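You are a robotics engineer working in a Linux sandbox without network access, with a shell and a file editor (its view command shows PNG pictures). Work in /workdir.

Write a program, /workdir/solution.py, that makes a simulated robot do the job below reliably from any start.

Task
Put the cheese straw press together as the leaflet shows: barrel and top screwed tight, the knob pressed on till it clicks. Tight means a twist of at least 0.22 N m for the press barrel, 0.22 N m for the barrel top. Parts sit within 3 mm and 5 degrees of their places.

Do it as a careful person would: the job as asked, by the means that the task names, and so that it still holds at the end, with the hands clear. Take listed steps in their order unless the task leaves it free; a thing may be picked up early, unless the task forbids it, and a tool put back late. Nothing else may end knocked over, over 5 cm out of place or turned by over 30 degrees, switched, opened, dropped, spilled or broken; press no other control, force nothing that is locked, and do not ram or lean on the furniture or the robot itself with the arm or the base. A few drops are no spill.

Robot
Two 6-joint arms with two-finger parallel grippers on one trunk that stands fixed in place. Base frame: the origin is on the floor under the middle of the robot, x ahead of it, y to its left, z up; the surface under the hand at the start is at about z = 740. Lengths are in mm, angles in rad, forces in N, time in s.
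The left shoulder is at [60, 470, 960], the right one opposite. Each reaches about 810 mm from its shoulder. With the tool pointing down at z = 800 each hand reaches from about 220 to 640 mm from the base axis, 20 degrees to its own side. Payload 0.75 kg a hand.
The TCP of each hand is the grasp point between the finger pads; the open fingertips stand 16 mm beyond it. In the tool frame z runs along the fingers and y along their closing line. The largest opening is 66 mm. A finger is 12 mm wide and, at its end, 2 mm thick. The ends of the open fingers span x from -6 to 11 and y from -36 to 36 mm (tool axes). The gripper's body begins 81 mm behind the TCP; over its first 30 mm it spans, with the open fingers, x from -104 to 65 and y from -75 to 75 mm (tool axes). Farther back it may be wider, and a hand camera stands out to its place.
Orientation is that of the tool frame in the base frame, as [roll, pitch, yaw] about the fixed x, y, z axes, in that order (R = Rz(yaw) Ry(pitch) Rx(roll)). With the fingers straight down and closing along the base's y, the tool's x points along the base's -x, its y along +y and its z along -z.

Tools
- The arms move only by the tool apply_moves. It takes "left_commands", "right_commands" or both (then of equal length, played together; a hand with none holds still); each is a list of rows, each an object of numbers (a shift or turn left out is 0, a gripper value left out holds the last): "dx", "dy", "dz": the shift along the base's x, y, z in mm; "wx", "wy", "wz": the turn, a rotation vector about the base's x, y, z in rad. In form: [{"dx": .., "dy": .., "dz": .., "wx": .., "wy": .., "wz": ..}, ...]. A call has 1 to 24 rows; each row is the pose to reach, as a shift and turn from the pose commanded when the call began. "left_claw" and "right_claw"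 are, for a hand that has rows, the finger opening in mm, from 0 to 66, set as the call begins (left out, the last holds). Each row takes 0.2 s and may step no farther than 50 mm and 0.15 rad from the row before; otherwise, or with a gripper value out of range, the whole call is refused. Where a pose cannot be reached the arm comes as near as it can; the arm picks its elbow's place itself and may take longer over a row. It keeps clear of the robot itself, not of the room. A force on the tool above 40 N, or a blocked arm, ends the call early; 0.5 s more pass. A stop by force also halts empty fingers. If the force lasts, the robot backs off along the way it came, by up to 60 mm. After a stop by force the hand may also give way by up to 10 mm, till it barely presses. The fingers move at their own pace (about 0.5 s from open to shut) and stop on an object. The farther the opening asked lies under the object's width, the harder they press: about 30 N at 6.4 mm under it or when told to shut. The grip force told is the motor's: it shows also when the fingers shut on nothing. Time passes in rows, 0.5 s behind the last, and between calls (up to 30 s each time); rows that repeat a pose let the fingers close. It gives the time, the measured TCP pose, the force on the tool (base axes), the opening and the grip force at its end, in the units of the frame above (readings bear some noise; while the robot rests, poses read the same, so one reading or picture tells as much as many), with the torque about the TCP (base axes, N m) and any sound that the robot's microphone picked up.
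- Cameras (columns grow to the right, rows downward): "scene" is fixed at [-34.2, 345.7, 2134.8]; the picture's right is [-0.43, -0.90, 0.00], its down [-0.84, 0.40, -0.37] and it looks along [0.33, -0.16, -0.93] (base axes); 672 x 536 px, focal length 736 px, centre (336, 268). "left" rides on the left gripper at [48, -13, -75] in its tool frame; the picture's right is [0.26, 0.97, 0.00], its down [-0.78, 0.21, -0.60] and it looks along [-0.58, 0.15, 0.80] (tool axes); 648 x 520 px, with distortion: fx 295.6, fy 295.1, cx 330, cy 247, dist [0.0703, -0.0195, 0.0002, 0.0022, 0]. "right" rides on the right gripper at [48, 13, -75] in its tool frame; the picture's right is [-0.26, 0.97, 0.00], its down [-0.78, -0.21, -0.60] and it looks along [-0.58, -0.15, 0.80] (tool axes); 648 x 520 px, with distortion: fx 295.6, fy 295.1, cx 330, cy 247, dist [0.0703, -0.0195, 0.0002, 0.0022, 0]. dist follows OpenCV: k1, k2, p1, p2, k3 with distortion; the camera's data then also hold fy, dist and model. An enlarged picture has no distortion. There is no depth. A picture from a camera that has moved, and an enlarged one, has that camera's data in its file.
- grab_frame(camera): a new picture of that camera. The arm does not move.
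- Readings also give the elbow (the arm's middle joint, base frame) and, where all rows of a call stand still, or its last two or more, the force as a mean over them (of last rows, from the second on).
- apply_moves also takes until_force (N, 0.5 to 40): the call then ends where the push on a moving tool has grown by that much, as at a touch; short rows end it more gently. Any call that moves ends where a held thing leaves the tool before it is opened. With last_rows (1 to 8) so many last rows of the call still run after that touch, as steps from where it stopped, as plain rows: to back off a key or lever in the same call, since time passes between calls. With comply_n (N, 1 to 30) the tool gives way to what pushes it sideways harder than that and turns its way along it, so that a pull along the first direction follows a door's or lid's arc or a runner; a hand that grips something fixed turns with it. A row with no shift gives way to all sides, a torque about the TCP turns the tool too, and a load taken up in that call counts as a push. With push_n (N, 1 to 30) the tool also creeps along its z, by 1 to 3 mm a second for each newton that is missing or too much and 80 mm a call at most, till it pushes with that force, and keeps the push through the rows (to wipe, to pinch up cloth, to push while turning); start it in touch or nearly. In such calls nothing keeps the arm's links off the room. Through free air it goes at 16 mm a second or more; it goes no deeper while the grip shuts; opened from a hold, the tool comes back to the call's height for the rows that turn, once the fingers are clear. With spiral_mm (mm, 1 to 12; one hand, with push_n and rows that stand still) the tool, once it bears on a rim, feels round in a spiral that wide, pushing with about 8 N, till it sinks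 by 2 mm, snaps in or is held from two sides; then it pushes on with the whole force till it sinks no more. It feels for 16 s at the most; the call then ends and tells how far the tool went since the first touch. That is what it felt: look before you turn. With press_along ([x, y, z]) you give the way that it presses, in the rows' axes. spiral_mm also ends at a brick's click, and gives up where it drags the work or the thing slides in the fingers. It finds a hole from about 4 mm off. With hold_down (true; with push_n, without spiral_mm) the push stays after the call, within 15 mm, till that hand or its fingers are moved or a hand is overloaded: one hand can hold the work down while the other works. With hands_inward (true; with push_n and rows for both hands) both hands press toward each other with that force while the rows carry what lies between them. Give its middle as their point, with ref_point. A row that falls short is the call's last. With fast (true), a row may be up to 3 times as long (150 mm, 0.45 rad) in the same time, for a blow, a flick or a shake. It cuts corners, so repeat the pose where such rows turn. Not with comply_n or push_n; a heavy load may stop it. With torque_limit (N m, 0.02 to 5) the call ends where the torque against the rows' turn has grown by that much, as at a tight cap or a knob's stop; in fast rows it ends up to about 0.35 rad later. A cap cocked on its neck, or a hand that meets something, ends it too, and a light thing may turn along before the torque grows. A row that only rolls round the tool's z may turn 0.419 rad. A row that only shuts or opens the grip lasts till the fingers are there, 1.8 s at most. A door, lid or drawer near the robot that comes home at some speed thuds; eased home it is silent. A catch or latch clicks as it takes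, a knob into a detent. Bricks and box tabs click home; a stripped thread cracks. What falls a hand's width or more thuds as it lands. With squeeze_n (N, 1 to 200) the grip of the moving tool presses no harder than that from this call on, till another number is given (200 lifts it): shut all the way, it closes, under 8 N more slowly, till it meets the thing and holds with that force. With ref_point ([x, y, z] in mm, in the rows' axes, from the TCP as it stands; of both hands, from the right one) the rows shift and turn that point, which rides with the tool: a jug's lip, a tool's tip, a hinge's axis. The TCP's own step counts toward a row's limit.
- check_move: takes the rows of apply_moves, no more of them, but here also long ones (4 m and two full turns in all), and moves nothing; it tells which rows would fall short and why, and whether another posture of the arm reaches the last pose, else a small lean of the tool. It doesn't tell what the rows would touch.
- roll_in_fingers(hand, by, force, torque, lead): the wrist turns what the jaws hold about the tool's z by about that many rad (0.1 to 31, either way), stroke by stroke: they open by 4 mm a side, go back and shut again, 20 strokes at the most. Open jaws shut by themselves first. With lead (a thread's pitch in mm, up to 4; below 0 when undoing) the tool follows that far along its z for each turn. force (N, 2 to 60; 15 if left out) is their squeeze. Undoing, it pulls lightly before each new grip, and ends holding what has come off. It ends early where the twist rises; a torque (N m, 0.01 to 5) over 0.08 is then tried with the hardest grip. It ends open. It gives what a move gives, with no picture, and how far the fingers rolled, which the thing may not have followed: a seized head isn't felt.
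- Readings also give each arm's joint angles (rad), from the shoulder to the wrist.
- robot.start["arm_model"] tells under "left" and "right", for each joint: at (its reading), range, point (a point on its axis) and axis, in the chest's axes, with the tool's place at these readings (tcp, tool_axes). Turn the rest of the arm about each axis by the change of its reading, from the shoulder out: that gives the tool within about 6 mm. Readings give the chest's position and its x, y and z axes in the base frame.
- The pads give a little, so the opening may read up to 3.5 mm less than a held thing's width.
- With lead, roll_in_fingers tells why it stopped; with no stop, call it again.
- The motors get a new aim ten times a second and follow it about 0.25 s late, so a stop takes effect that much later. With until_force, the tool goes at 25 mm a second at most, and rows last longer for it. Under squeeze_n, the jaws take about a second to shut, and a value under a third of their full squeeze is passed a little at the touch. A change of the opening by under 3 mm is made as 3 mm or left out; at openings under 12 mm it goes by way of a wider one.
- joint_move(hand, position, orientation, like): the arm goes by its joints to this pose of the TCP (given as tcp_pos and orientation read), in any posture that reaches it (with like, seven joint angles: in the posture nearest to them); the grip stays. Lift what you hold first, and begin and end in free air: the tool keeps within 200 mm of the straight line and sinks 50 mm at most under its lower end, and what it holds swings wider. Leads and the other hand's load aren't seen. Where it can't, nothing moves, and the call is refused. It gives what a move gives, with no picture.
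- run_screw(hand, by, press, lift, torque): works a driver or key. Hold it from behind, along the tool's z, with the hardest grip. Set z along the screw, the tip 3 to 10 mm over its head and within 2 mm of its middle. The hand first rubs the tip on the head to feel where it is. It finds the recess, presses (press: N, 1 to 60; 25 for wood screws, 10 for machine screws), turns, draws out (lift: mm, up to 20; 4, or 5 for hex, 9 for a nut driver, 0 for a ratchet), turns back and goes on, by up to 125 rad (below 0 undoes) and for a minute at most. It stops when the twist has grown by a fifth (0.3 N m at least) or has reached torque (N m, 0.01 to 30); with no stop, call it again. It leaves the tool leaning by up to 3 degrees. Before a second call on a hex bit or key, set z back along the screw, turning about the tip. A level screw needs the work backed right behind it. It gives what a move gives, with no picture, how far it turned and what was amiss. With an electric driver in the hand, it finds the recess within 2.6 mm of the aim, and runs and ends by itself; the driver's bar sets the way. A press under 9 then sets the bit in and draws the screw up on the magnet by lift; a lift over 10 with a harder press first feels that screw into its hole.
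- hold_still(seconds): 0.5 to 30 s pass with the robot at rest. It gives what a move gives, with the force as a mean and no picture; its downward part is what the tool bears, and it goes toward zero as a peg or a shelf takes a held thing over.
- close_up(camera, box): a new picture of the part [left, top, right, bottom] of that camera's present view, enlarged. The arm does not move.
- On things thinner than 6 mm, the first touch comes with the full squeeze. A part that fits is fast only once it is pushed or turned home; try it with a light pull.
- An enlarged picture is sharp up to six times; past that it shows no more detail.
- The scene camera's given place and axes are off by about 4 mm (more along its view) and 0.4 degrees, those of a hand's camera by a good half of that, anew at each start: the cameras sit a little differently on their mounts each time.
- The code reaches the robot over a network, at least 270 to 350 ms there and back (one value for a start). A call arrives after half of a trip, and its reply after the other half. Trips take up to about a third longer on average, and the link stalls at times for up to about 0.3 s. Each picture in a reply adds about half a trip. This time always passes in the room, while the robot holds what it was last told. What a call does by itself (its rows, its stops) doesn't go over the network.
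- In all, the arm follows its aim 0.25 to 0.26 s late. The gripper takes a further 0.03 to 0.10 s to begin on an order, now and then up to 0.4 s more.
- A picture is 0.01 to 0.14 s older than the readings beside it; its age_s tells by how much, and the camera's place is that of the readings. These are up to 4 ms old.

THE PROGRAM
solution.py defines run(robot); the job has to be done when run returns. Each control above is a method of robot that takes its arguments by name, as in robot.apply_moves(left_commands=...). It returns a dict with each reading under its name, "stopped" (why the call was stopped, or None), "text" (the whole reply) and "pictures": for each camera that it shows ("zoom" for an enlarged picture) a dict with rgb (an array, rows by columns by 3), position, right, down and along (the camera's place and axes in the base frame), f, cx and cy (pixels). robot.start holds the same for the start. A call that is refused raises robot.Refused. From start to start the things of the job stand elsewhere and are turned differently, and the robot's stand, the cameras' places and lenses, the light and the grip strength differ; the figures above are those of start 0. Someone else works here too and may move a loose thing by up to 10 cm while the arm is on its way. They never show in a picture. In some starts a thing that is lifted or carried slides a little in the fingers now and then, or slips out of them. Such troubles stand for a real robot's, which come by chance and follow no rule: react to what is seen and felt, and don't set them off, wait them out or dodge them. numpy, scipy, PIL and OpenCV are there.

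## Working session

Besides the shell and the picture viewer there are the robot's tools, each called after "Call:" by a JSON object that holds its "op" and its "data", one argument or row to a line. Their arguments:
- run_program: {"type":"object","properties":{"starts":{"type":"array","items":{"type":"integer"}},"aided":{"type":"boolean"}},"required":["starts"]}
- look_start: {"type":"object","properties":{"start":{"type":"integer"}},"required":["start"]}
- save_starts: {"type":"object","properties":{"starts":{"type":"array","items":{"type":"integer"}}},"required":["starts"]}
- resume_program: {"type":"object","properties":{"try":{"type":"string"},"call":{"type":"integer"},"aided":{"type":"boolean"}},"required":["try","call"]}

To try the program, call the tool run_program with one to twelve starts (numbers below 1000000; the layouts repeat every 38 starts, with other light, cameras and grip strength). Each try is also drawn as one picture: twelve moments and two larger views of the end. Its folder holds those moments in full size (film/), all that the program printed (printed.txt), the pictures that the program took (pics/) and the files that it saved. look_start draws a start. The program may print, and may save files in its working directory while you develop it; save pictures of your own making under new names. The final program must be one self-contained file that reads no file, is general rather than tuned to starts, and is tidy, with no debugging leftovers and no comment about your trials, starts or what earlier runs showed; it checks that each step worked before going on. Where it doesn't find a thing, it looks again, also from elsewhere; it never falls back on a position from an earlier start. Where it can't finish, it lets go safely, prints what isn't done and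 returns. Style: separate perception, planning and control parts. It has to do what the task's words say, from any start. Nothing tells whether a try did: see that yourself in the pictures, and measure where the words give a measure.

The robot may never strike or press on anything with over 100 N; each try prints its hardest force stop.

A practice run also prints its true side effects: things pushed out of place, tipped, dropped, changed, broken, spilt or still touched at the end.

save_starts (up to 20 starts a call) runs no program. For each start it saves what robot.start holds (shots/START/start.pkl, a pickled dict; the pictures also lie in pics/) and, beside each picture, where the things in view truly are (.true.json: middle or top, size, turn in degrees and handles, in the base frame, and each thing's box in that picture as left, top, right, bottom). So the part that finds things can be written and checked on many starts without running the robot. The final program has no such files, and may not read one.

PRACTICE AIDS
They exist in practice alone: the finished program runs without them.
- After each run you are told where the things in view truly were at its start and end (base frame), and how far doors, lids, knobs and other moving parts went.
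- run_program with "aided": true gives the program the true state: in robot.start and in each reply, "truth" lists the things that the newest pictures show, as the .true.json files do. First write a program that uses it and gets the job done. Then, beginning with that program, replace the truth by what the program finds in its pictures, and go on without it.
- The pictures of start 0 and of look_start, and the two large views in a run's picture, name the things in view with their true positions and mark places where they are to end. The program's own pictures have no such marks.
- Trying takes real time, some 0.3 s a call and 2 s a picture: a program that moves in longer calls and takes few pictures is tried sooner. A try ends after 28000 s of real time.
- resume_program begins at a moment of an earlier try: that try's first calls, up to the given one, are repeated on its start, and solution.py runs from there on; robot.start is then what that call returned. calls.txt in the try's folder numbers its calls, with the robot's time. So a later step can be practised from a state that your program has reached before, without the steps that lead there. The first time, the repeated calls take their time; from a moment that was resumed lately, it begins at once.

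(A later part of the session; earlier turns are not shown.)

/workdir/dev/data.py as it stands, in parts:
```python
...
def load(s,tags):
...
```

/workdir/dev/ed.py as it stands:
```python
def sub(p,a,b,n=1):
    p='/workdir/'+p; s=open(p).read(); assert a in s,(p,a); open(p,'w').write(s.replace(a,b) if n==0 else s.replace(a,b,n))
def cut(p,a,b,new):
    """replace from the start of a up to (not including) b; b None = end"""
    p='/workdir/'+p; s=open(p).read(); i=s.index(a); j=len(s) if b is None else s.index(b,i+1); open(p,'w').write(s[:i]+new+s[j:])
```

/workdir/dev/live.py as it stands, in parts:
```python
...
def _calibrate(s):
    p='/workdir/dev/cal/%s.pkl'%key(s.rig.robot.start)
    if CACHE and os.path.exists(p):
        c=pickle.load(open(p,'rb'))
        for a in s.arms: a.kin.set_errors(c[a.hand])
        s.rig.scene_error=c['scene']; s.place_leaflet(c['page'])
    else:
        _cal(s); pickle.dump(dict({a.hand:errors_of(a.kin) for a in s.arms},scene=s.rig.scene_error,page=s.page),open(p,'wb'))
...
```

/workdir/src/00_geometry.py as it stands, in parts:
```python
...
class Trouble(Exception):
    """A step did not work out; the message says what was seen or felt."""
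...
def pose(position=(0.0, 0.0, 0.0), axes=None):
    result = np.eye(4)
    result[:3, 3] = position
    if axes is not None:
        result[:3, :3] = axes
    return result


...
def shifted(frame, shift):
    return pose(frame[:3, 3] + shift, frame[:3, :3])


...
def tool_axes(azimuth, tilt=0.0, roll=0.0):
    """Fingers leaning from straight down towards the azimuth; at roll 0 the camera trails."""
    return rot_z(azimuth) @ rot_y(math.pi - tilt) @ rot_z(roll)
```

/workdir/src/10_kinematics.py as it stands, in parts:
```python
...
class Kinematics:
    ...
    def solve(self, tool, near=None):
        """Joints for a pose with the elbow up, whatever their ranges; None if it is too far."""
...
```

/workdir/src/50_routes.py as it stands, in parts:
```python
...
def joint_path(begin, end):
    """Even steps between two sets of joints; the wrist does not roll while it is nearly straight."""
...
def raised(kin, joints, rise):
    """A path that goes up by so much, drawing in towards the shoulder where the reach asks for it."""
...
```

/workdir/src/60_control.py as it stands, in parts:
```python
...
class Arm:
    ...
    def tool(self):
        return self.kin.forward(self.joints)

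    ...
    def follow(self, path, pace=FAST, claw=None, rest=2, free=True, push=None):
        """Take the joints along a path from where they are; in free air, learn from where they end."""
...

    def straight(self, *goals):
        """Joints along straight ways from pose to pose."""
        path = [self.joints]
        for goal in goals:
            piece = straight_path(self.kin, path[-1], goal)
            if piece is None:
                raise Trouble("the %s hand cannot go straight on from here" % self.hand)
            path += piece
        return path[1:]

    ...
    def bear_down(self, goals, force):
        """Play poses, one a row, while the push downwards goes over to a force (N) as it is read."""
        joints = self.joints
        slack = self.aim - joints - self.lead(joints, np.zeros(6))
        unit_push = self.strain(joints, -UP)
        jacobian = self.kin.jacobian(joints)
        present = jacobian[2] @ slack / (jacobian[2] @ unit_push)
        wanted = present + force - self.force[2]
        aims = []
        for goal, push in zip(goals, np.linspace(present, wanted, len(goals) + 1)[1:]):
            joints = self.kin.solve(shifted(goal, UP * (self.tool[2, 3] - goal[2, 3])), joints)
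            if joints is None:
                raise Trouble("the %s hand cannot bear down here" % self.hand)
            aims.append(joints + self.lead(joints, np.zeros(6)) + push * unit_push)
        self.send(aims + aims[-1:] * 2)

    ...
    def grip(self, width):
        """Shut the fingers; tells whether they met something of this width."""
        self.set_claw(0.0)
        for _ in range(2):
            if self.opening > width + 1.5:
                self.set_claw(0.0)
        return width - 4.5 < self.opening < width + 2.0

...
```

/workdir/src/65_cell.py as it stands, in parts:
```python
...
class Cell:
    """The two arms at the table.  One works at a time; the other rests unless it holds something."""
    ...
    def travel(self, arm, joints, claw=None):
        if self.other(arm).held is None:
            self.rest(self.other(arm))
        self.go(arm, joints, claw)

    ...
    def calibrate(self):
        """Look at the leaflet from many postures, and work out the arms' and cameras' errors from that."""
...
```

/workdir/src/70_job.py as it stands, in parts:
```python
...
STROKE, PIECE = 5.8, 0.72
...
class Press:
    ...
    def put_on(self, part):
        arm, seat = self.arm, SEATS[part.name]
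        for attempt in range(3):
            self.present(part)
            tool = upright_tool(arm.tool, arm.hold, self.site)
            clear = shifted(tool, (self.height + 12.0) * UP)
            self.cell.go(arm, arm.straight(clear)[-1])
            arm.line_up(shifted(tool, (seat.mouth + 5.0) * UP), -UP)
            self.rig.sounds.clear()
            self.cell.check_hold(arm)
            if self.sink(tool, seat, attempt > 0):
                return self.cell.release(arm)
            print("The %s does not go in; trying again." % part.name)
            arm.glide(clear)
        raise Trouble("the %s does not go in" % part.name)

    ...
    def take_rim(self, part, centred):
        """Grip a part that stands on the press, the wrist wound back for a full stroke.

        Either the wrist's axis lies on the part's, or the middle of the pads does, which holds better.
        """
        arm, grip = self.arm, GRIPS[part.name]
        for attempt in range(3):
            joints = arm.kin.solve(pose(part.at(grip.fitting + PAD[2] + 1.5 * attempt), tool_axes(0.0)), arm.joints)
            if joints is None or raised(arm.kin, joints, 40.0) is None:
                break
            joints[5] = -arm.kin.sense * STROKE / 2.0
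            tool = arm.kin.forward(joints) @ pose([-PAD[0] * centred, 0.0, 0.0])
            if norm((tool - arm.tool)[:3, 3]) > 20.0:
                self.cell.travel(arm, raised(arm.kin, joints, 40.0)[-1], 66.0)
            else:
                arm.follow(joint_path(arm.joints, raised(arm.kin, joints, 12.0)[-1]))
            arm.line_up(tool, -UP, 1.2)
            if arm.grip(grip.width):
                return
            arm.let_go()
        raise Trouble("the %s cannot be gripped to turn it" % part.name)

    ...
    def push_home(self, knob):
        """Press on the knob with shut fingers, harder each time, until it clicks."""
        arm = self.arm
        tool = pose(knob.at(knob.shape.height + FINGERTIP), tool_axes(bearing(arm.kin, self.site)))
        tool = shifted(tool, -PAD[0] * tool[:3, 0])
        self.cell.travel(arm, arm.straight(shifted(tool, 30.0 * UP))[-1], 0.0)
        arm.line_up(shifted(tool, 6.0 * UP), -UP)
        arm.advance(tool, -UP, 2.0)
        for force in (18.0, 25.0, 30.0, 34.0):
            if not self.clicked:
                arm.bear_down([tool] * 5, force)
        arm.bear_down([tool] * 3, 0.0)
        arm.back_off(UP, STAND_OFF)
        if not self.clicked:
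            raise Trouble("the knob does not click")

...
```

```bash
cd /workdir && cat > /tmp/e.py <<'EOF'
import sys; sys.path.insert(0,'/workdir/dev')
from ed import *
J='src/70_job.py'
sub(J,'''            if joints is None or raised(arm.kin, joints, 40.0) is None:
                break
            joints[5] = -arm.kin.sense * STROKE / 2.0
''','''            if joints is None:
                break
            joints[5] = -arm.kin.sense * STROKE / 2.0
''')
sub(J,'''                self.cell.travel(arm, raised(arm.kin, joints, 40.0)[-1], 66.0)
            else:
                arm.follow(joint_path(arm.joints, raised(arm.kin, joints, 12.0)[-1]))''','''                self.cell.travel(arm, arm.joints_for(shifted(tool, 40.0 * UP), joints), 66.0)
            else:
                arm.follow(joint_path(arm.joints, arm.joints_for(shifted(tool, 12.0 * UP), joints)))''')
sub(J,'''            joints = arm.kin.solve(pose(part.at(grip.fitting + PAD[2] + 1.5 * attempt), tool_axes(0.0)), arm.joints)
            if joints is None:
                break
''','''            joints = arm.joints_for(pose(part.at(grip.fitting + PAD[2] + 1.5 * attempt), tool_axes(0.0)), arm.resting)
''')
sub(J,'arm.straight(shifted(tool, 30.0 * UP))[-1]','arm.joints_for(shifted(tool, 30.0 * UP), arm.resting)')
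sub(J,'arm.straight(clear)[-1]','arm.joints_for(clear, arm.joints)')
K='src/60_control.py'
sub(K,'''    def straight(self''','''    def joints_for(self, tool, near):
        joints = self.kin.solve(tool, near)
        if joints is None:
            raise Trouble("the place is beyond the %s hand's reach" % self.hand)
        return joints

    def straight(self''')
sub(K,'''            joints = self.kin.solve(shifted(goal, UP * (self.tool[2, 3] - goal[2, 3])), joints)
            if joints is None:
                raise Trouble("the %s hand cannot bear down here" % self.hand)
''','''            joints = self.joints_for(shifted(goal, UP * (self.tool[2, 3] - goal[2, 3])), joints)
''')
EOF
python /tmp/e.py; cat > dev/off.py <<'EOF'
"""Offline cell built from a start's truth (for planner tests)."""
from live import *
import json
class Fake:
    Refused=RuntimeError
    def __init__(s,st): s.start=st
def offline(n):
    st=pickle.load(open('/workdir/shots/%d/start.pkl'%n,'rb')); c=Cell(Fake(st)); Cell.calibrate(c)
    for a in c.arms: a.joints=a.resting.copy()
    return c
EOF
ls shots | tr '\n' ' '; cat dev/data.py dev/find1.py; grep -h "thud\|left the tool" runs/029*/log.txt | grep '!!' | cut -c1-170; for s in 7 10 12 13 14 15; do grep -h "grip left" runs/029_start$s/log.txt | awk '{printf "%s ",$NF}'; echo; done
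```

```text
0 1 10 11 12 13 14 15 16 17 18 19 2 3 4 5 6 7 8 9 import sys; sys.path.insert(0,'/workdir/dev')
from exp import *
def folder(s): return glob.glob('/workdir/runs/02[123]_start%d'%s)[0]
def load(s,tags):
    d=folder(s); c=pickle.load(open(d+'/cal.pkl','rb')); S=startof(s); kins={h:Kinematics(S,h) for h in HANDS}
    for h in HANDS: kins[h].set_errors(c[h])
    idx=d+'/index.pkl'
    if not os.path.exists(idx): pickle.dump({f:pickle.load(open(f,'rb'))['tag'] for f in sorted(glob.glob(d+'/v*.pkl'))},open(idx,'wb'))
    V=[]
    for f,tag in pickle.load(open(idx,'rb')).items():
        if tag.split()[0] not in tags: continue
        v=View.__new__(View); v.__dict__.update(pickle.load(open(f,'rb'))); v._shades={}; v._grain={}; v.covered=np.zeros(v.size[::-1]//4+1,np.uint8); v.doubt=2.0 if v.camera=='scene' else 0.6
        if v.camera=='scene': v.frame=v.read_frame@c['scene']
        else: place_view(v,kins[v.camera])
        if v.camera!='scene':
            if tag.split()[0] in ('over','near','cal'):
                k=1.075; v.rgb=cv2.warpAffine(v.rgb,np.array([[k,0,v.centre[0]*(1-k)],[0,k,v.centre[1]*(1-k)]]),tuple(v.size)); v.focal*=k
            cover_fingers(v,66.)
        for h in HANDS:
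            if h!=v.camera: v.cover_balls(np.vstack(arm_balls(kins[h],v.arms[h][0],hand_balls(h,66.))))
        v.kins=kins; v.page=c['page']; v.start=s
        v.T={t['name'].split()[-1]+(str(int(t['centre'][1]>200)) if 'board' in t['name'] else ''):t for t in v.truth}
        V.append(v)
    return V
def alltruth(V):
    T={}
    for v in V[::-1]: T.update(v.T)
    return T

def true_frame(t):
    n=t['name'].split()[-1]; sh=SHAPES[n]; out=[]
    for az in np.radians(np.arange(0,360,6 if n in ("barrel","plunger") else 30)) if t['tilt']>2 and t['tilt']<178 else [0.]:
        R=rotation(np.cross(UP,heading(az))*math.radians(t['tilt']))@rot_z(math.radians(t['yaw']))
        out.append(pose(np.array(t['centre'])-R[:,2]*sh.height/2,R))
    return out
def draw(v,parts,spacing=1.0,crop=None,size=None,shift=(0,0)):
    im=v.rgb.copy(); k=1; o=np.zeros(2)
    if crop is not None:
        c=v.project(crop[0]); h=crop[1]*v.scale_at(crop[0]); k=size/2/h; o=c-h
        im=cv2.warpAffine(im,np.array([[k,0,-o[0]*k],[0,k,-o[1]*k]]),(size,size),flags=cv2.INTER_CUBIC)
    for p in parts:
        P,T,W=outline(v,p,spacing,[q for q in parts if q is not p])
        for x,w in zip((v.project(P)+shift-o)*k,W): cv2.circle(im,tuple((x*16).round().astype(int)),14,(0,255,0) if w>.9 else (0,200,255),-1,cv2.LINE_AA,4)
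    return im
from data import *
def prep(s,tags=('over','tile')):
    V=load(s,tags); W=World(); W.leaflet=Block(V[0].page@pose([0,152,-100]),[440,325,210])
    for v in V: v.cover(leaflet_corners(v.page))
    wood=wood_shades(V)
    for v in V: v.wood=wood[v.camera]
    W.table_low,W.table_high=find_table(V); W.boards=find_boards(V,W)
    return V,W
if __name__=='__main__':
  for s in map(int,sys.argv[1:]):
    t=time.time(); V,W=prep(s); T=alltruth(V); F=pickle.load(open(folder(s)+'/fits.pkl','rb')); g=np.median([o[2] for o in F.values()],0)
    t1=time.time(); R=find_parts(list(SHAPES),V,W); out=[]
    for n in SHAPES:
        p=Part(SHAPES[n],F[n][0])
        def err(f):
            a=math.degrees(angle_between(f.part.frame[:3,2],p.frame[:3,2])); return norm(f.part.middle-p.middle),min(a,180-a) if n in('collar','yoke') else a
        if n not in R: out.append(n+' MISSING'); continue
        d,a=err(R[n]); out.append('%s %.2f'%(n[:4],merit(R[n]))+(' !!%.0fmm %.0fd'%(d,a) if d>3 or a>5 else ''))
    print(s,W.table_low,W.table_high[1],'|',' '.join(out),'%.0f+%.0fs'%(t1-t,time.time()-t1),flush=True)
  73 #32    !! [] stopped in row 6 (left hand): the held thing left the tool; the comman [552.0, 263.4, 806.6] [207.8, -656.9, 1078.8]
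 102 #48    !! [] stopped in row 5 (left hand): the held thing left the tool; the comman [542.8, 376.9, 805.0] [207.5, -657.2, 1079.7]
 452 #215    !! [] stopped in row 5 (left hand): the held thing left the tool; the comman [544.8, 340.6, 874.7] [206.6, -656.5, 1079.2]
25.1 24.6 25.1 24.5 25.3 25.0 24.7 24.9 24.7 25.0 25.2 25.1 25.1 24.8 24.9 24.1 24.9 25.3 
33.4 32.5 32.9 33.1 32.7 32.9 33.4 
29.8 29.7 30.8 30.4 30.3 30.4 30.3 29.9 30.5 30.0 29.9 29.9 30.0 30.1 29.6 29.7 29.9 29.9 
27.0 26.9 27.3 27.2 26.5 27.5 27.3 27.3 26.6 26.8 27.5 27.3 27.1 26.8 26.7 26.9 26.9 26.9 26.4 
33.1 33.3 32.8 33.3 32.4 33.2 33.4 32.7 33.2 33.3 33.6 33.4 33.1 32.6 33.3 32.9 32.8 32.8 
23.6 23.9 24.0 23.8 23.7 24.7 23.9 24.6 23.8 23.6 24.1 23.7 23.5 23.4 24.1 24.0 24.3 24.1 24.5 
```

```bash
cd /workdir && ls && wc -l src/*.py && ls dev && cat dev/live.py dev/stub.py dev/off.py dev/lg.sh
```

```text
dev
pics
runs
shots
solution.py
src
start0
   130 src/00_geometry.py
    96 src/10_kinematics.py
   310 src/20_shapes.py
   142 src/30_views.py
   183 src/35_calibration.py
   115 src/40_outline.py
   327 src/45_finding.py
   162 src/50_routes.py
   189 src/55_grasps.py
   250 src/60_control.py
   398 src/65_cell.py
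   373 src/70_job.py
  2675 total
__pycache__
cal
cal1.pkl
cal1.py
cal2.py
cal3.pkl
cal3.py
cal4.pkl
cal4.py
cal5.py
cal6.py
cal7.py
chk.py
collect.py
data.py
ed.py
exp.py
find1.py
find2.py
find3.py
fit1.py
fr.py
fr2.py
lg.sh
lib0.py
live.py
load.py
off.py
par.sh
port2.py
portraits.py
refine.py
sh.py
sheet.py
star.py
stub.py
t.py
truefits.py
"""Dev harness: src + cached calibration + comparisons with truth."""
import sys,glob,pickle,time,os,traceback
for _f in sorted(glob.glob('/workdir/src/*.py')): exec(compile(open(_f).read(),_f,'exec'))
np.set_printoptions(precision=1,suppress=True,linewidth=220)
_run=run; _print=print; TR={}; ST={}; CACHE=True
_log=open('log.txt','w',buffering=1) if '/runs/' in os.getcwd() else sys.stdout
def log(*a): _print('%4.0f #%d'%(ST.get('t',0),ST.get('n',0)),*a,file=_log)
def print(*a):
    if _log is sys.stdout: return _print(*a)
    _print('%4.0f'%ST.get('t',0),*a); log('>>>',*a)
def key(S): return '%.1f_%.1f'%(S['left_tcp_pos'][0],S['pictures']['scene']['position'][0])
class Spy:
    def __init__(s,r): s.r=r; s.start=r.start; s.Refused=r.Refused
    def __getattr__(s,n):
        f=getattr(s.r,n)
        def g(**k):
            r=f(**k); ST['n']=ST.get('n',0)+1; ST['t']=r.get('time',ST.get('t',0))
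            if 'truth' in r and r['pictures']: ST['now']={t['name'].split()[-1]:t for t in r['truth']}; TR.update(ST['now'])
            ex=[l for l in r['text'].split('\n') if l.startswith('heard')]
            if ex or r.get('stopped'): log('   !!',ex,(r.get('stopped') or '')[:70],r.get('left_tcp_pos'),r.get('right_tcp_pos'))
            return r
        return g
def vs(part):
    t=ST.get('now',{}).get(part.name)
    if t is None: return ''
    return 'err %s tilt %.1f/%s'%(part.middle-t['centre'],math.degrees(part.tilt),t['tilt'])
def snap(tag,fit):
    if not fit.views: return
    v=fit.views[0]; im=v.rgb.copy(); P,T,W=outline(v,fit.part,fit.part.shape.size/20,fit.screens)
    for x in v.project(P)+fit.slips[0]: cv2.circle(im,tuple((x*16).round().astype(int)),14,(0,255,0),-1,cv2.LINE_AA,4)
    cv2.imwrite('f%03d_%s_%s.jpg'%(ST.get('n',0),tag,fit.part.name),im[...,::-1])
def _vstate(v):
    d=dict(v.__dict__,_shades={},_grain={}); d['rgb']=cv2.imencode('.jpg',v.rgb,[1,97,cv2.IMWRITE_JPEG_SAMPLING_FACTOR,cv2.IMWRITE_JPEG_SAMPLING_FACTOR_444])[1]; return d
def _vset(v,d): v.__dict__.update(d); v.rgb=cv2.imdecode(d['rgb'],1)
View.__getstate__=_vstate; View.__setstate__=_vset
def _shape(n): return SHAPES[n]
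Shape.__reduce__=lambda s:(_shape,(s.name,))
def keep(name,a,k):
    os.makedirs('fits',exist_ok=True); nm=a[0].name if hasattr(a[0],'name') else 'x'
    pickle.dump((name,a,k,ST.get('now')),open('fits/%03d_%s_%s.pkl'%(ST.get('n',0),name,nm),'wb'))
def wrapf(name):
    f=globals()[name]
    def g(*a,**k):
        if _log is not sys.stdout: keep(name,a,k)
        t=time.process_time(); r=f(*a,**k)
        if _log is sys.stdout: return r
        if r is None: log(name,a[0].name,'None',ST.get('now',{}).get(a[0].name,{}).get('centre'),a[0].middle)
        else: log(name,r.part.name,'%.2f/%.2f'%(r.score,merit(r)),r.part.frame[:3,3],vs(r.part),'%.1fs'%(time.process_time()-t)); snap(name,r)
        return r
    globals()[name]=g
for _n in ('refit','fit_upright','fit_on_axis','fit_held'): wrapf(_n)
_st=is_still_there
def is_still_there(part,view,screens):
    keep('still',(part,view,screens),{}); fit=Fit(part,[view],pose_spread(2.0,0.05,0.05),screens).settle(ROUGH_REACHES[4:]); r=_st(part,view,screens)
    log('  still',part.name,r,'%.2f'%merit(fit),fit.part.at(part.shape.bulk)-part.at(part.shape.bulk)); return r
_fp=find_parts
def find_parts(names,views,world,area=None):
    r=_fp(names,views,world,area); log('find',names,' '.join('%s %.2f %s %.0f;'%(n,merit(f),f.part.middle.round(),math.degrees(f.part.tilt)) for n,f in r.items())); return r
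def wrapm(cls,name,after=None,before=None):
    f=getattr(cls,name)
    def g(s,*a,**k):
        if before: before(s,*a)
        t=time.process_time(); r=f(s,*a,**k)
        if after: after(s,r,time.process_time()-t,*a)
        return r
    setattr(cls,name,g)
def state(a): return 'F %s Mz %.2f op %.1f'%(a.force,a.torque[2],a.opening)
wrapm(Arm,'line_up',lambda s,r,t,goal,*a:log('  line_up',s.hand,(s.tool-goal)[:3,3],state(s)))
wrapm(Arm,'advance',lambda s,r,t,goal,*a:log('  advance',s.hand,'z %.0f'%goal[2,3],(s.tool-goal)[:3,3],np.array(a[1:2]),state(s)))
wrapm(Arm,'grip',lambda s,r,t,w:log('  grip',s.hand,r,s.opening,w,'N',s.rig.reply[s.hand+'_finger_force']))
wrapm(Arm,'feel_in',lambda s,r,t,w:log('  feel_in',r))
wrapm(Press,'twist',lambda s,r,t,tool,a,b,p:log('  twist %.1f push %.0f -> %.2f'%(b,p,r),(s.arm.tool-tool)[:3,3],state(s.arm)))
wrapm(Press,'push_home',lambda s,r,t,f:log('  push_home',s.clicked))
wrapm(Cell,'measure_hold',lambda s,r,t,a:log('  hold',a.hand,transform(inverse(a.hold),PAD),'lean %.1f'%math.degrees(angle_between(a.hold[:3,2],-UP))))
def _plan(name):
    def after(s,r,t,part,*a): log(name,part.name,None if r is None else '%s %.1f %s %s'%(r.arm.hand,r.cost,np.array(r.notes['kind']),r.before),'%.1fs'%t)
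    wrapm(Cell,name,after)
_plan('plan_fitting_grasp'); _plan('plan_moving_grasp')
for _n in ('look_closely','stand','lay_down','hand_over','shift_aside','recover'): wrapm(Cell,_n,before=lambda s,*a,_n=_n:log(_n))
def errors_of(k):
    a=inverse(k.read_stand)@k.stand; b=inverse(k.read_mount)@k.mount
    return np.r_[k.offset,a[:3,3],rotation_vector(a),b[:3,3],rotation_vector(b)]
_cal=Cell.calibrate
def _calibrate(s):
    p='/workdir/dev/cal/%s.pkl'%key(s.rig.robot.start)
    if CACHE and os.path.exists(p):
        c=pickle.load(open(p,'rb'))
        for a in s.arms: a.kin.set_errors(c[a.hand])
        s.rig.scene_error=c['scene']; s.place_leaflet(c['page'])
    else:
        _cal(s); pickle.dump(dict({a.hand:errors_of(a.kin) for a in s.arms},scene=s.rig.scene_error,page=s.page),open(p,'wb'))
Cell.calibrate=_calibrate
def run(robot):
    try: _run(Spy(robot))
    except Exception: print(traceback.format_exc())
    print('cpu %.0f calls %d'%(time.process_time(),ST['n']))
import sys; sys.path.insert(0,'/workdir/dev')
from live import *
"""Offline cell built from a start's truth (for planner tests)."""
from live import *
import json
class Fake:
    Refused=RuntimeError
    def __init__(s,st): s.start=st
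def offline(n):
    st=pickle.load(open('/workdir/shots/%d/start.pkl'%n,'rb')); c=Cell(Fake(st)); Cell.calibrate(c)
    for a in c.arms: a.joints=a.resting.copy()
    return c
#!/bin/bash
# lg.sh RUN START from to [regex-to-drop]
awk -v a=${3:-0} -v b=${4:-99999} '$1>=a && $1<=b' /workdir/runs/$1_start$2/log.txt | grep -Ev "${5:-line_up|twist .* -> -?0\.0}" | sed -E 's/ +/ /g; s/\[ /[/g; s/ 0\.[0-9]s$//' | cut -c1-${W:-150}
```

```bash
cd /workdir && cat src/00_geometry.py src/10_kinematics.py src/20_shapes.py
```

```text
"""Assemble the cheese straw press with two arms.

The file has four parts: geometry and models, perception, planning and control, followed by the
job itself.  Lengths are in mm, angles in rad, and poses are 4 x 4 matrices in the base frame.
"""
import contextlib
import itertools
import math

import cv2
import numpy as np
from scipy.spatial.distance import cdist

cv2.setNumThreads(1)

HANDS = ("left", "right")
UP = np.array([0.0, 0.0, 1.0])
TABLE_Z = 739.0


class Trouble(Exception):
    """A step did not work out; the message says what was seen or felt."""


# ======================================================================================
# Geometry
# ======================================================================================

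def norm(v):
    return math.sqrt(float(np.dot(v, v)))


def unit(v):
    v = np.asarray(v, float)
    return v / max(norm(v), 1e-12)


def angle_between(a, b):
    return math.acos(min(1.0, max(-1.0, float(unit(a) @ unit(b)))))


def heading(azimuth):
    return np.array([math.cos(azimuth), math.sin(azimuth), 0.0])


def rotation(vector):
    return cv2.Rodrigues(np.asarray(vector, float))[0]


def rotation_vector(matrix):
    skew = 0.5 * np.array([matrix[2, 1] - matrix[1, 2], matrix[0, 2] - matrix[2, 0],
                           matrix[1, 0] - matrix[0, 1]])
    sine, cosine = norm(skew), 0.5 * (np.trace(matrix[:3, :3]) - 1.0)
    if sine < 1e-4 and cosine < 0:
        return cv2.Rodrigues(np.ascontiguousarray(matrix[:3, :3]))[0].ravel()
    return skew * (math.atan2(sine, cosine) / sine if sine > 1e-9 else 1.0)


def rot_y(angle):
    c, s = math.cos(angle), math.sin(angle)
    return np.array([[c, 0.0, s], [0.0, 1.0, 0.0], [-s, 0.0, c]])


def rot_z(angle):
    c, s = math.cos(angle), math.sin(angle)
    return np.array([[c, -s, 0.0], [s, c, 0.0], [0.0, 0.0, 1.0]])


def turn_onto(a, b):
    """The smallest rotation that takes direction a to direction b."""
    axis = np.cross(a, b)
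    if norm(axis) < 1e-9:
        axis = np.cross(a, [1.0, 0.0, 0.0] if abs(a[0]) < 0.9 else [0.0, 1.0, 0.0])
    return rotation(unit(axis) * angle_between(a, b))


def pose(position=(0.0, 0.0, 0.0), axes=None):
    result = np.eye(4)
    result[:3, 3] = position
    if axes is not None:
        result[:3, :3] = axes
    return result


def inverse(frame):
    return pose(-frame[:3, :3].T @ frame[:3, 3], frame[:3, :3].T)


def transform(frame, points):
    return np.asarray(points, float) @ frame[:3, :3].T + frame[:3, 3]


def shifted(frame, shift):
    return pose(frame[:3, 3] + shift, frame[:3, :3])


def nudge(step):
    """The pose given by three shifts and a rotation vector."""
    return pose(step[:3], rotation(step[3:6]))


def difference(a, b):
    """Shift and rotation vector, in base axes, that lead from pose a to pose b."""
    return np.concatenate([b[:3, 3] - a[:3, 3], rotation_vector(b[:3, :3] @ a[:3, :3].T)])


def blend(a, b, share):
    step = difference(a, b) * share
    return pose(a[:3, 3] + step[:3], rotation(step[3:]) @ a[:3, :3])


def from_rpy(rpy):
    return rot_z(rpy[2]) @ rot_y(rpy[1]) @ rotation([rpy[0], 0.0, 0.0])


def to_rpy(axes):
    return [math.atan2(axes[2, 1], axes[2, 2]), math.asin(min(1.0, max(-1.0, -axes[2, 0]))),
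            math.atan2(axes[1, 0], axes[0, 0])]


def orthonormal(axes):
    left, _, right = np.linalg.svd(np.asarray(axes, float))
    return left @ right


def tool_axes(azimuth, tilt=0.0, roll=0.0):
    """Fingers leaning from straight down towards the azimuth; at roll 0 the camera trails."""
    return rot_z(azimuth) @ rot_y(math.pi - tilt) @ rot_z(roll)


# ======================================================================================
# Models: the arms
# ======================================================================================

class Kinematics:
    """One arm: where its joint readings put the tool, given the errors of its build."""

    UPPER_ARM = np.array([59.55, 0.0, 300.0])
    FOREARM = 300.0
    HAND = 199.8
    REAL_JOINTS = [0, 1, 3, 4, 5, 6]

    def __init__(self, start, hand):
        model = start["arm_model"][hand]
        chest = np.round(start["chest position"], 0)
        self.read_stand = pose(chest + model["point"][1])
        self.sense = float(np.sign(model["axis"][0][2]))
        self.low, self.high = np.array(model["range"])[self.REAL_JOINTS].T
        tool = pose(chest + model["tcp"], orthonormal(np.array(model["tool_axes"]).T))
        self.read_mount = inverse(tool) @ picture_pose(start["pictures"][hand])
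        self.set_errors(np.zeros(18))

    def set_errors(self, errors):
        """Six joint offsets, the arm's place on the trunk and the camera's place on its mount."""
        self.offset = errors[:6]
        self.stand = self.read_stand @ nudge(errors[6:12])
        self.shoulder = self.stand[:3, 3]
        self.mount = self.read_mount @ nudge(errors[12:18])

    def chain(self, joints):
        """The six joint axes, the elbow, the wrist and the tool's pose."""
        q = joints + self.offset
        waist = self.stand[:3, :3] @ rot_z(self.sense * q[0])
        upper = waist @ rot_y(q[1])
        fore = upper @ rot_y(q[2])
        rolled = fore @ rot_z(self.sense * q[3])
        tool = rolled @ rot_y(q[4]) @ rot_z(self.sense * q[5])
        elbow = self.shoulder + upper @ self.UPPER_ARM
        wrist = elbow + fore[:, 2] * self.FOREARM
        axes = np.array([self.sense * waist[:, 2], waist[:, 1], waist[:, 1], self.sense * fore[:, 2],
                         rolled[:, 1], self.sense * tool[:, 2]])
        return axes, elbow, wrist, pose(wrist + tool[:, 2] * self.HAND, tool)

    def forward(self, joints):
        return self.chain(joints)[3]

    def jacobian(self, joints, point=None):
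        axes, elbow, wrist, tool = self.chain(joints)
        point = tool[:3, 3] if point is None else point
        pivots = np.array([self.shoulder, self.shoulder, elbow, wrist, wrist, wrist])
        return np.vstack([np.cross(axes, point - pivots).T, axes.T])

    def weight_torques(self, joints):
        """What the arm's own weight puts on each joint, in N m."""
        axes, elbow, wrist, tool = self.chain(joints)
        pivots = np.array([self.shoulder, self.shoulder, elbow, wrist, wrist, wrist])
        masses = ((1, 0.79, 0.32 * self.shoulder + 0.68 * elbow), (2, 0.73, 0.37 * elbow + 0.63 * wrist),
                  (5, 0.72, wrist + 112.0 * tool[:3, 2]))
        torques = np.zeros(6)
        for last, mass, place in masses:
            torques[:last + 1] += (9.81e-3 * mass * np.cross(axes, place - pivots) @ -UP)[:last + 1]
        return torques

    def solve(self, tool, near=None):
        """Joints for a pose with the elbow up, whatever their ranges; None if it is too far."""
        tool = inverse(self.stand) @ tool
        reach = tool[:3, 3] - tool[:3, 2] * self.HAND
        upper, span = norm(self.UPPER_ARM), norm(reach)
        if not 20.0 < span < upper + self.FOREARM - 0.01:
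            return None
        crank = math.atan2(self.UPPER_ARM[0], self.UPPER_ARM[2])
        waist = math.atan2(reach[1], reach[0])
        lift = (math.atan2(math.hypot(reach[0], reach[1]), reach[2]) - crank
                - math.acos((upper ** 2 + span ** 2 - self.FOREARM ** 2) / (2 * upper * span)))
        bend = math.pi + crank - math.acos(
            (upper ** 2 + self.FOREARM ** 2 - span ** 2) / (2 * upper * self.FOREARM))
        m = (rot_z(waist) @ rot_y(lift + bend)).T @ tool[:3, :3]
        side = -1.0 if near is not None and near[4] + self.offset[4] < 0 else 1.0
        joints = np.array([self.sense * waist, lift, bend,
                           self.sense * math.atan2(side * m[1, 2], side * m[0, 2]),
                           side * math.acos(min(1.0, max(-1.0, m[2, 2]))),
                           self.sense * math.atan2(side * m[2, 1], -side * m[2, 0])]) - self.offset
        if near is not None:
            joints[[3, 5]] += 2 * math.pi * np.round((near[[3, 5]] - joints[[3, 5]]) / (2 * math.pi))
        return joints

    def room(self, joints):
        """How far each joint is from the nearer end of its range."""
        return np.minimum(joints - self.low, self.high - joints)


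def picture_pose(picture):
    axes = np.stack([picture["right"], picture["down"], picture["along"]], axis=1)
    return pose(picture["position"], orthonormal(axes))


# ======================================================================================
# Models: the parts, the hands and the room
# ======================================================================================

class Block:
    """A box, given by the pose of its middle and its size."""

    def __init__(self, frame, size):
        self.frame, self.half = frame, np.asarray(size, float) / 2.0

    @staticmethod
    def between(low, high):
        return Block(pose(np.add(low, high) / 2.0), np.subtract(high, low))

    @property
    def corners(self):
        return transform(self.frame, self.half * list(itertools.product((-1.0, 1.0), repeat=3)))

    def distance(self, points):
        return box_distance(np.abs(transform(inverse(self.frame), points)) - self.half)

    def hides(self, points, eye):
        eye = transform(inverse(self.frame), eye)
        rays = transform(inverse(self.frame), points) - eye + 1e-9
        cuts = (np.array([-self.half, self.half]) - eye) / rays[..., None, :]
        enter, leave = cuts.min(axis=-2).max(axis=-1), cuts.max(axis=-2).min(axis=-1)
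        return (enter < leave) & (enter < 0.998) & (leave > 0.0)


def box_distance(beyond):
    return np.linalg.norm(np.maximum(beyond, 0.0), axis=-1) + np.minimum(beyond.max(axis=-1), 0.0)


class Shape:
    """A part that is round about its z axis, with its foot at z = 0.

    Rests are the tilts (degrees) at which it can lie.  The profile is its cut, as (radius, height)
    corners walked anticlockwise.  Drums (radius, from, to) hold it for clearance.  Wings are the
    corners of a flat arm along +x, mirrored to -x.
    """

    def __init__(self, name, colour, rests, profile, drums=None, wings=None):
        self.name, self.colour, self.rests = name, colour, np.radians(rests)
        self.corners = np.array(profile, float)
        self.sides = np.roll(self.corners, -1, axis=0) - self.corners
        self.normals = self.sides[:, ::-1] * [1.0, -1.0] / np.linalg.norm(self.sides, axis=1)[:, None]
        self.radius, self.height = self.corners.max(axis=0)
        self.drums = np.array(drums or [(self.radius, 0.0, self.height)], float)
        self.wings = None if wings is None else np.array(wings, float)
        self.span = self.radius if wings is None else self.wings[:, 0].max()
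        self.size = math.hypot(self.span, self.height / 2.0)
        self.bulk = next((low + high) / 2.0 for radius, low, high in self.drums if radius > 0.8 * self.radius)
        self.rims, self.skin = self._rims(), self._skin()
        self.wing_blocks = [] if wings is None else [
            Block.between([x, -wings[-2][1], 0.0], [x + self.span - self.radius + 1.0, wings[-2][1], self.height])
            for x in (-self.span, self.radius - 1.0)]

    def _rims(self):
        """Points on its outermost edges."""
        turns = np.linspace(0.0, 2 * math.pi, 24, endpoint=False)
        outer = self.corners[(self.normals[:, 0] > 0.2) | (np.roll(self.normals[:, 0], 1) > 0.2)]
        outer = np.vstack([np.linspace(a, b, 1 + int(norm(b - a) / 25.0), endpoint=False)
                           for a, b in zip(outer, outer[1:])] + [outer[-1]])
        rims = [np.c_[radius * np.cos(turns), radius * np.sin(turns), np.full(24, z)][::1 if radius > 10 else 6]
                for radius, z in outer]
        if self.wings is not None:
            rims += [np.c_[self.wings * side, np.full(len(self.wings), z)] for side in (1, -1) for z in (0, self.height)]
        return np.vstack(rims)

    def distance(self, points):
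        radial = np.hypot(points[..., 0], points[..., 1])
        gaps = [box_distance(np.stack([radial - radius, np.abs(points[..., 2] - (low + high) / 2) - (high - low) / 2], -1))
                for radius, low, high in self.drums]
        return np.min(gaps + [block.distance(points) for block in self.wing_blocks], axis=0)

    def hides(self, points, eye):
        """Which points the part covers, seen from the eye; each side of the profile is a cone to cut."""
        points, rays = points[:, None], (eye - points)[:, None]
        radial, axial = self.normals.T
        rest = np.sum(self.normals * self.corners, axis=1) - axial * points[..., 2]
        climb = axial * rays[..., 2]
        a = radial ** 2 * np.sum(rays[..., :2] ** 2, axis=-1) - climb ** 2 + 1e-9
        b = radial ** 2 * np.sum(rays[..., :2] * points[..., :2], axis=-1) + rest * climb
        c = radial ** 2 * np.sum(points[..., :2] ** 2, axis=-1) - rest ** 2
        shares = (np.sqrt(np.maximum(b * b - a * c, 0.0)) * np.array([[[1.0]], [[-1.0]]]) - b) / a
        cuts = points + shares[..., None] * rays
        off = np.stack([np.hypot(cuts[..., 0], cuts[..., 1]), cuts[..., 2]], axis=-1) - self.corners
        along = np.sum(off * self.sides, axis=-1) / np.sum(self.sides ** 2, axis=1)
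        hit = (shares > 0) & (shares < 1) & (along >= 0) & (along <= 1) & (np.abs(np.sum(off * self.normals, -1)) < 0.02)
        return np.any([hit.any(axis=(0, 2))] + [block.hides(points[:, 0], eye) for block in self.wing_blocks], axis=0)

    def edges(self, eye, spacing):
        """Points and tangents of the edges that face the eye, and how sure each is to show."""
        rows = self._circles(eye, spacing) + self._limbs(eye, spacing)
        if self.wings is not None:
            rows += self._wing_edges(eye, spacing)
        points, tangents, outward, weights = (np.concatenate(column) for column in zip(*rows))
        seen = weights > 0
        seen[seen] = ~self.hides(points[seen] + 0.2 * outward[seen], eye)
        return points[seen], tangents[seen], weights[seen]

    def _circles(self, eye, spacing):
        before = np.roll(self.normals, 1, axis=0)
        counts = np.where(self.corners[:, 0] > 0, np.maximum(8, 2 * math.pi * self.corners[:, 0] / spacing), 0).astype(int)
        corner = np.repeat(np.arange(len(counts)), counts)
        turns = np.concatenate([np.arange(count) * 2 * math.pi / max(count, 1) for count in counts])
        out = np.stack([np.cos(turns), np.sin(turns), 0.0 * turns], axis=1)
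        points, first, second = (out * flat[corner, :1] + UP * flat[corner, 1:] for flat in (self.corners, before, self.normals))
        return [(points, out[:, [1, 0, 2]] * [-1.0, 1.0, 0.0], first + second, edge_weights(first, second, eye - points))]

    def _limbs(self, eye, spacing):
        rows = []
        for corner, side, normal in zip(self.corners, self.sides, self.normals):
            if normal[0] < 0.2:
                continue
            cosine = (corner[0] - normal[1] * (eye[2] - corner[1]) / normal[0]) / max(norm(eye[:2]), 1e-6)
            for sign in (1.0, -1.0) if abs(cosine) < 1.0 else ():
                out = heading(math.atan2(eye[1], eye[0]) + sign * math.acos(cosine))
                along = out * side[0] + UP * side[1]
                seen_length = norm(np.cross(along, unit(eye - UP * corner[1])))
                points = spaced(out * corner[0] + UP * corner[1], along, round(seen_length / spacing))
                rows.append((points, np.tile(unit(along), (len(points), 1)),
                             np.tile(out * normal[0] + UP * normal[1], (len(points), 1)), np.ones(len(points))))
        return rows

    def _wing_edges(self, eye, spacing):
        rows = []
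        for corners, (z, face) in itertools.product((self.wings, -self.wings), ((0.0, -UP), (self.height, UP))):
            for a, b in zip(corners, corners[1:]):
                along = np.append(b - a, 0.0)
                points = spaced(np.append(a, z), along, round(norm(along) / spacing))
                first, second = (np.tile(normal, (len(points), 1)) for normal in (face, unit(np.cross(along, UP))))
                rows.append((points, np.cross(UP, second), first + second, edge_weights(first, second, eye - points)))
        return rows

    def _skin(self, count=160):
        """Points spread evenly over the surface of the widest drum, and the normals there."""
        steps = np.arange(count)
        area = np.linalg.norm(self.sides, axis=1) * (self.corners[:, 0] + self.sides[:, 0] / 2.0)
        area = np.cumsum(area * (self.corners[:, 0] + self.sides[:, 0] / 2.0 > 0.3 * self.radius))
        side = np.searchsorted(area, (steps + 0.5) / count * area[-1])
        flat = self.corners[side] + self.sides[side] * (0.15 + 0.7 * (0.755 * steps % 1.0))[:, None]
        out = np.stack([np.cos(2.4 * steps), np.sin(2.4 * steps), 0.0 * steps], axis=1)
        return out * flat[:, :1] + UP * flat[:, 1:], out * self.normals[side, :1] + UP * self.normals[side, 1:]

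    def faces(self, eye):
        """Points on the surface that the eye sees well."""
        points, normals = self.skin
        seen = np.sum(normals * (eye - points), axis=1) > 0.3 * norm(eye)
        seen[seen] = ~self.hides(points[seen] + 0.2 * normals[seen], eye)
        return points[seen]


def spaced(begin, along, count):
    return begin + np.outer((np.arange(count) + 0.5) / max(count, 1), along)


def edge_weights(first, second, sights):
    """An edge between two faces counts in full where one is turned away, and less where both are seen."""
    facing = (np.sum(first * sights, axis=1) > 0).astype(int) + (np.sum(second * sights, axis=1) > 0)
    return np.choose(facing, [0.0, 1.0, 0.45 * (1.0 - np.sum(first * second, axis=1)).clip(0.0, 1.0) ** 0.5])


SHAPES = {shape.name: shape for shape in (
    Shape("ring", "copper", (0, 180, 90),
          [(25.5, 0), (29.3, 0), (29.3, 36), (26, 36), (24.5, 34.5), (24.5, 13), (18, 13), (18, 10), (25.5, 10)]),
    Shape("die", "brass", (0, 180, 90),
          [(0, 0), (22.7, 0), (23.8, 1.1), (23.8, 12), (20.6, 12), (20.6, 2.5), (0, 2.5)]),
    Shape("barrel", "steel", (0, 180, 88),
          [(20.8, 0), (23.4, 0), (24.1, 0.8), (24.1, 84.5), (27.5, 84.5), (27.5, 88.5), (24.1, 88.5), (24.1, 109.2),
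           (23.4, 110), (20.8, 110)], drums=[(24.3, 0, 110), (27.5, 84.5, 88.5)]),
    Shape("plunger", "white", (0, 96, 88, 80),
          [(0, 0), (20.1, 0), (20.1, 12), (5, 12), (5, 152), (4, 152), (4, 162.3), (2.5, 164), (0, 164)],
          drums=[(20, 0, 12), (5, 12, 164)]),
    Shape("yoke", "black", (0,), [(24.8, 0), (29.9, 0), (29.9, 10), (24.8, 10)],
          wings=[(28, -10.5), (61.5, -6.7), (61.5, 6.7), (28, 10.5)]),
    Shape("top", "copper", (0, 180, 90),
          [(25.5, 0), (29, 0), (29, 15.5), (27.5, 17), (5.3, 17), (5.3, 11.5), (25.5, 11.5)]),
    Shape("collar", "white", (0, 40, 90), [(5.6, 0), (12, 0), (13, 1), (13, 17), (12, 18), (5.6, 18)]),
    Shape("knob", "red", (0, 180, 62, 90),
          [(4.4, 0), (11, 0), (11, 11.5), (19.9, 17), (19.9, 25.6), (15, 30), (0, 30), (0, 11), (4.4, 11)],
          drums=[(11, 0, 14), (20, 14, 30)]),
)}


class Part:
    """A shape and the pose of its foot, which is None while it has not been found."""

    def __init__(self, shape, frame=None):
        self.shape, self.name, self.frame = shape, shape.name, frame

    def at(self, height):
        return self.frame[:3, 3] + self.frame[:3, 2] * height

    @property
    def middle(self):
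        return self.at(self.shape.height / 2.0)

    @property
    def rims(self):
        return transform(self.frame, self.shape.rims)

    @property
    def tilt(self):
        return angle_between(self.frame[:3, 2], UP)

    @property
    def turned_over(self):
        return self.frame @ pose(UP * self.shape.height, rot_y(math.pi))

    def stand_at(self, foot):
        self.frame = pose(foot, turn_onto(self.frame[:3, 2], UP) @ self.frame[:3, :3])

    def distance(self, points):
        return self.shape.distance(transform(inverse(self.frame), points))

    def hides(self, points, eye):
        local = inverse(self.frame)
        return self.shape.hides(transform(local, points), transform(local, eye))


FINGERTIP = 16.0
PAD = np.array([2.5, 0.0, 9.0])
FINGER_BALLS = np.array([(x, y, z, radius) for xs, y, z, radius in (
    ((-1, 3, 7), 1, 15, 1.2), ((-3.5, 2, 7.5), 3.5, 8, 2.5), ((-5.5, 1, 8), 6, 0, 4), ((-8, 8.5), 9, -10, 6),
    ((-11, 9), 12.5, -22, 8.5), ((-15, 0, 13), 15.5, -36, 10.5), ((-17, 0, 16), 17.5, -50, 12),
    ((-11, 11), 18, -66, 12)) for x in xs], float)
FINGER_HULL = np.array([(x, y, z) for xs, ys, z in (((-3, 9), (-0.7, 3), 17), ((-30, 29), (4.5, 28), -45))
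                        for x in xs for y in ys], float)
BODY_BALLS = np.array([(x, y, -90, 12) for x in (-10, 10) for y in (-63, -38, -13, 13, 38, 63)]
                      + [(x, y, z, 17) for x in (-94, -72) for y in (-12, 12) for z in (-105, -124)]
                      + [(-28, 0, -105, 22), (0, 0, -108, 24), (32, 0, -112, 16), (0, 0, -150, 42), (0, 0, -195, 45)],
                      float)


def hand_balls(hand, opening):
    """Balls (x, y, z, radius) in the tool frame that fill the fingers, the gripper and its camera."""
    finger = FINGER_BALLS + [0.0, opening / 2.0, 0.0, 0.0]
    camera = [50.0, -13.0 if hand == "left" else 13.0, -84.0, 20.0]
    return np.vstack([finger, finger * [1, -1, 1, 1], BODY_BALLS, camera])


def moved_balls(frame, balls):
    return np.c_[transform(frame, balls[:, :3]), balls[:, 3]]


def arm_balls(kin, joints, balls):
    """The balls of the base and upper arm, those of the forearm, and the hand's, in the base frame."""
    _, elbow, wrist, tool = kin.chain(joints)
    upper = [(*(kin.shoulder - 70.0 * UP), 85.0)] + [(*(kin.shoulder + (elbow - kin.shoulder) * share), 48.0)
                                                     for share in (0.0, 0.25, 0.5, 0.75, 1.0)]
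    fore = [(*(elbow + (wrist - elbow) * share), 40.0) for share in (0.2, 0.4, 0.6, 0.8)]
    return np.array(upper), np.array(fore), moved_balls(tool, balls)


class Balls:
    """An obstacle made of balls."""

    def __init__(self, balls):
        self.balls = balls

    def distance(self, points):
        return (cdist(points.reshape(-1, 3), self.balls[:, :3]) - self.balls[:, 3]).min(axis=1).reshape(points.shape[:-1])

    def hides(self, points, eye):
        rays = points - eye
        length = np.linalg.norm(rays, axis=-1, keepdims=True)
        centres = self.balls[:, :3] - eye
        along = (rays / length) @ centres.T
        near = np.sum(centres ** 2, axis=1) - along ** 2 < self.balls[:, 3] ** 2
        return np.any(near & (along > 0.0) & (along < length), axis=-1)


BOARD_SIZE = np.array([250.0, 300.0, 10.0])
PLATFORM = Block.between([-240.0, -605.0, 700.0], [185.0, 605.0, 835.0])
POLE = Block.between([-260.0, -60.0, 700.0], [-60.0, 60.0, 2000.0])


class World:
    """What is known of the table and the things on it; what is not known yet counts as filled."""

    def __init__(self):
        self.parts = {name: Part(shape) for name, shape in SHAPES.items()}
        self.boards = []
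        self.leaflet = Block.between([660.0, -200.0, 0.0], [2e3, 2e3, 1010.0])
        self.table_low, self.table_high = np.array([190.0, -600.0]), np.array([1000.0, 660.0])

    def obstacles(self, but=()):
        floor = Block.between([-2e3, -2e3, 0.0], [2e3, 2e3, TABLE_Z])
        wall = Block.between([-2e3, self.table_high[1] + 5.0, 0.0], [2e3, 3e3, 3e3])
        things = [part if part.frame is not None else
                  Block.between([190.0, -2e3, 0.0], [2e3, 2e3, TABLE_Z + 15.0 + part.shape.height])
                  for part in self.parts.values() if part not in but]
        return [floor, wall, PLATFORM, POLE, self.leaflet] + self.boards + things

    def on_table(self, points, margin=0.0):
        return np.all((points[..., :2] > self.table_low + margin) & (points[..., :2] < self.table_high - margin), axis=-1)

    def board_gap(self, points):
        """How far points lie from the nearest board, seen from above; below zero on it."""
        return np.min([np.full(np.shape(points)[:-1], 1e3)] + [
            box_distance((np.abs(transform(inverse(board.frame), points)) - board.half)[..., :2])
            for board in self.boards], axis=0)

    def floors(self, point, length):
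        """The heights, of the table or a board, on which a thing of this length may rest near a point."""
        gap = self.board_gap(point)
        return [TABLE_Z] * bool(gap > -length) + [TABLE_Z + BOARD_SIZE[2]] * bool(gap < 12.0)
```

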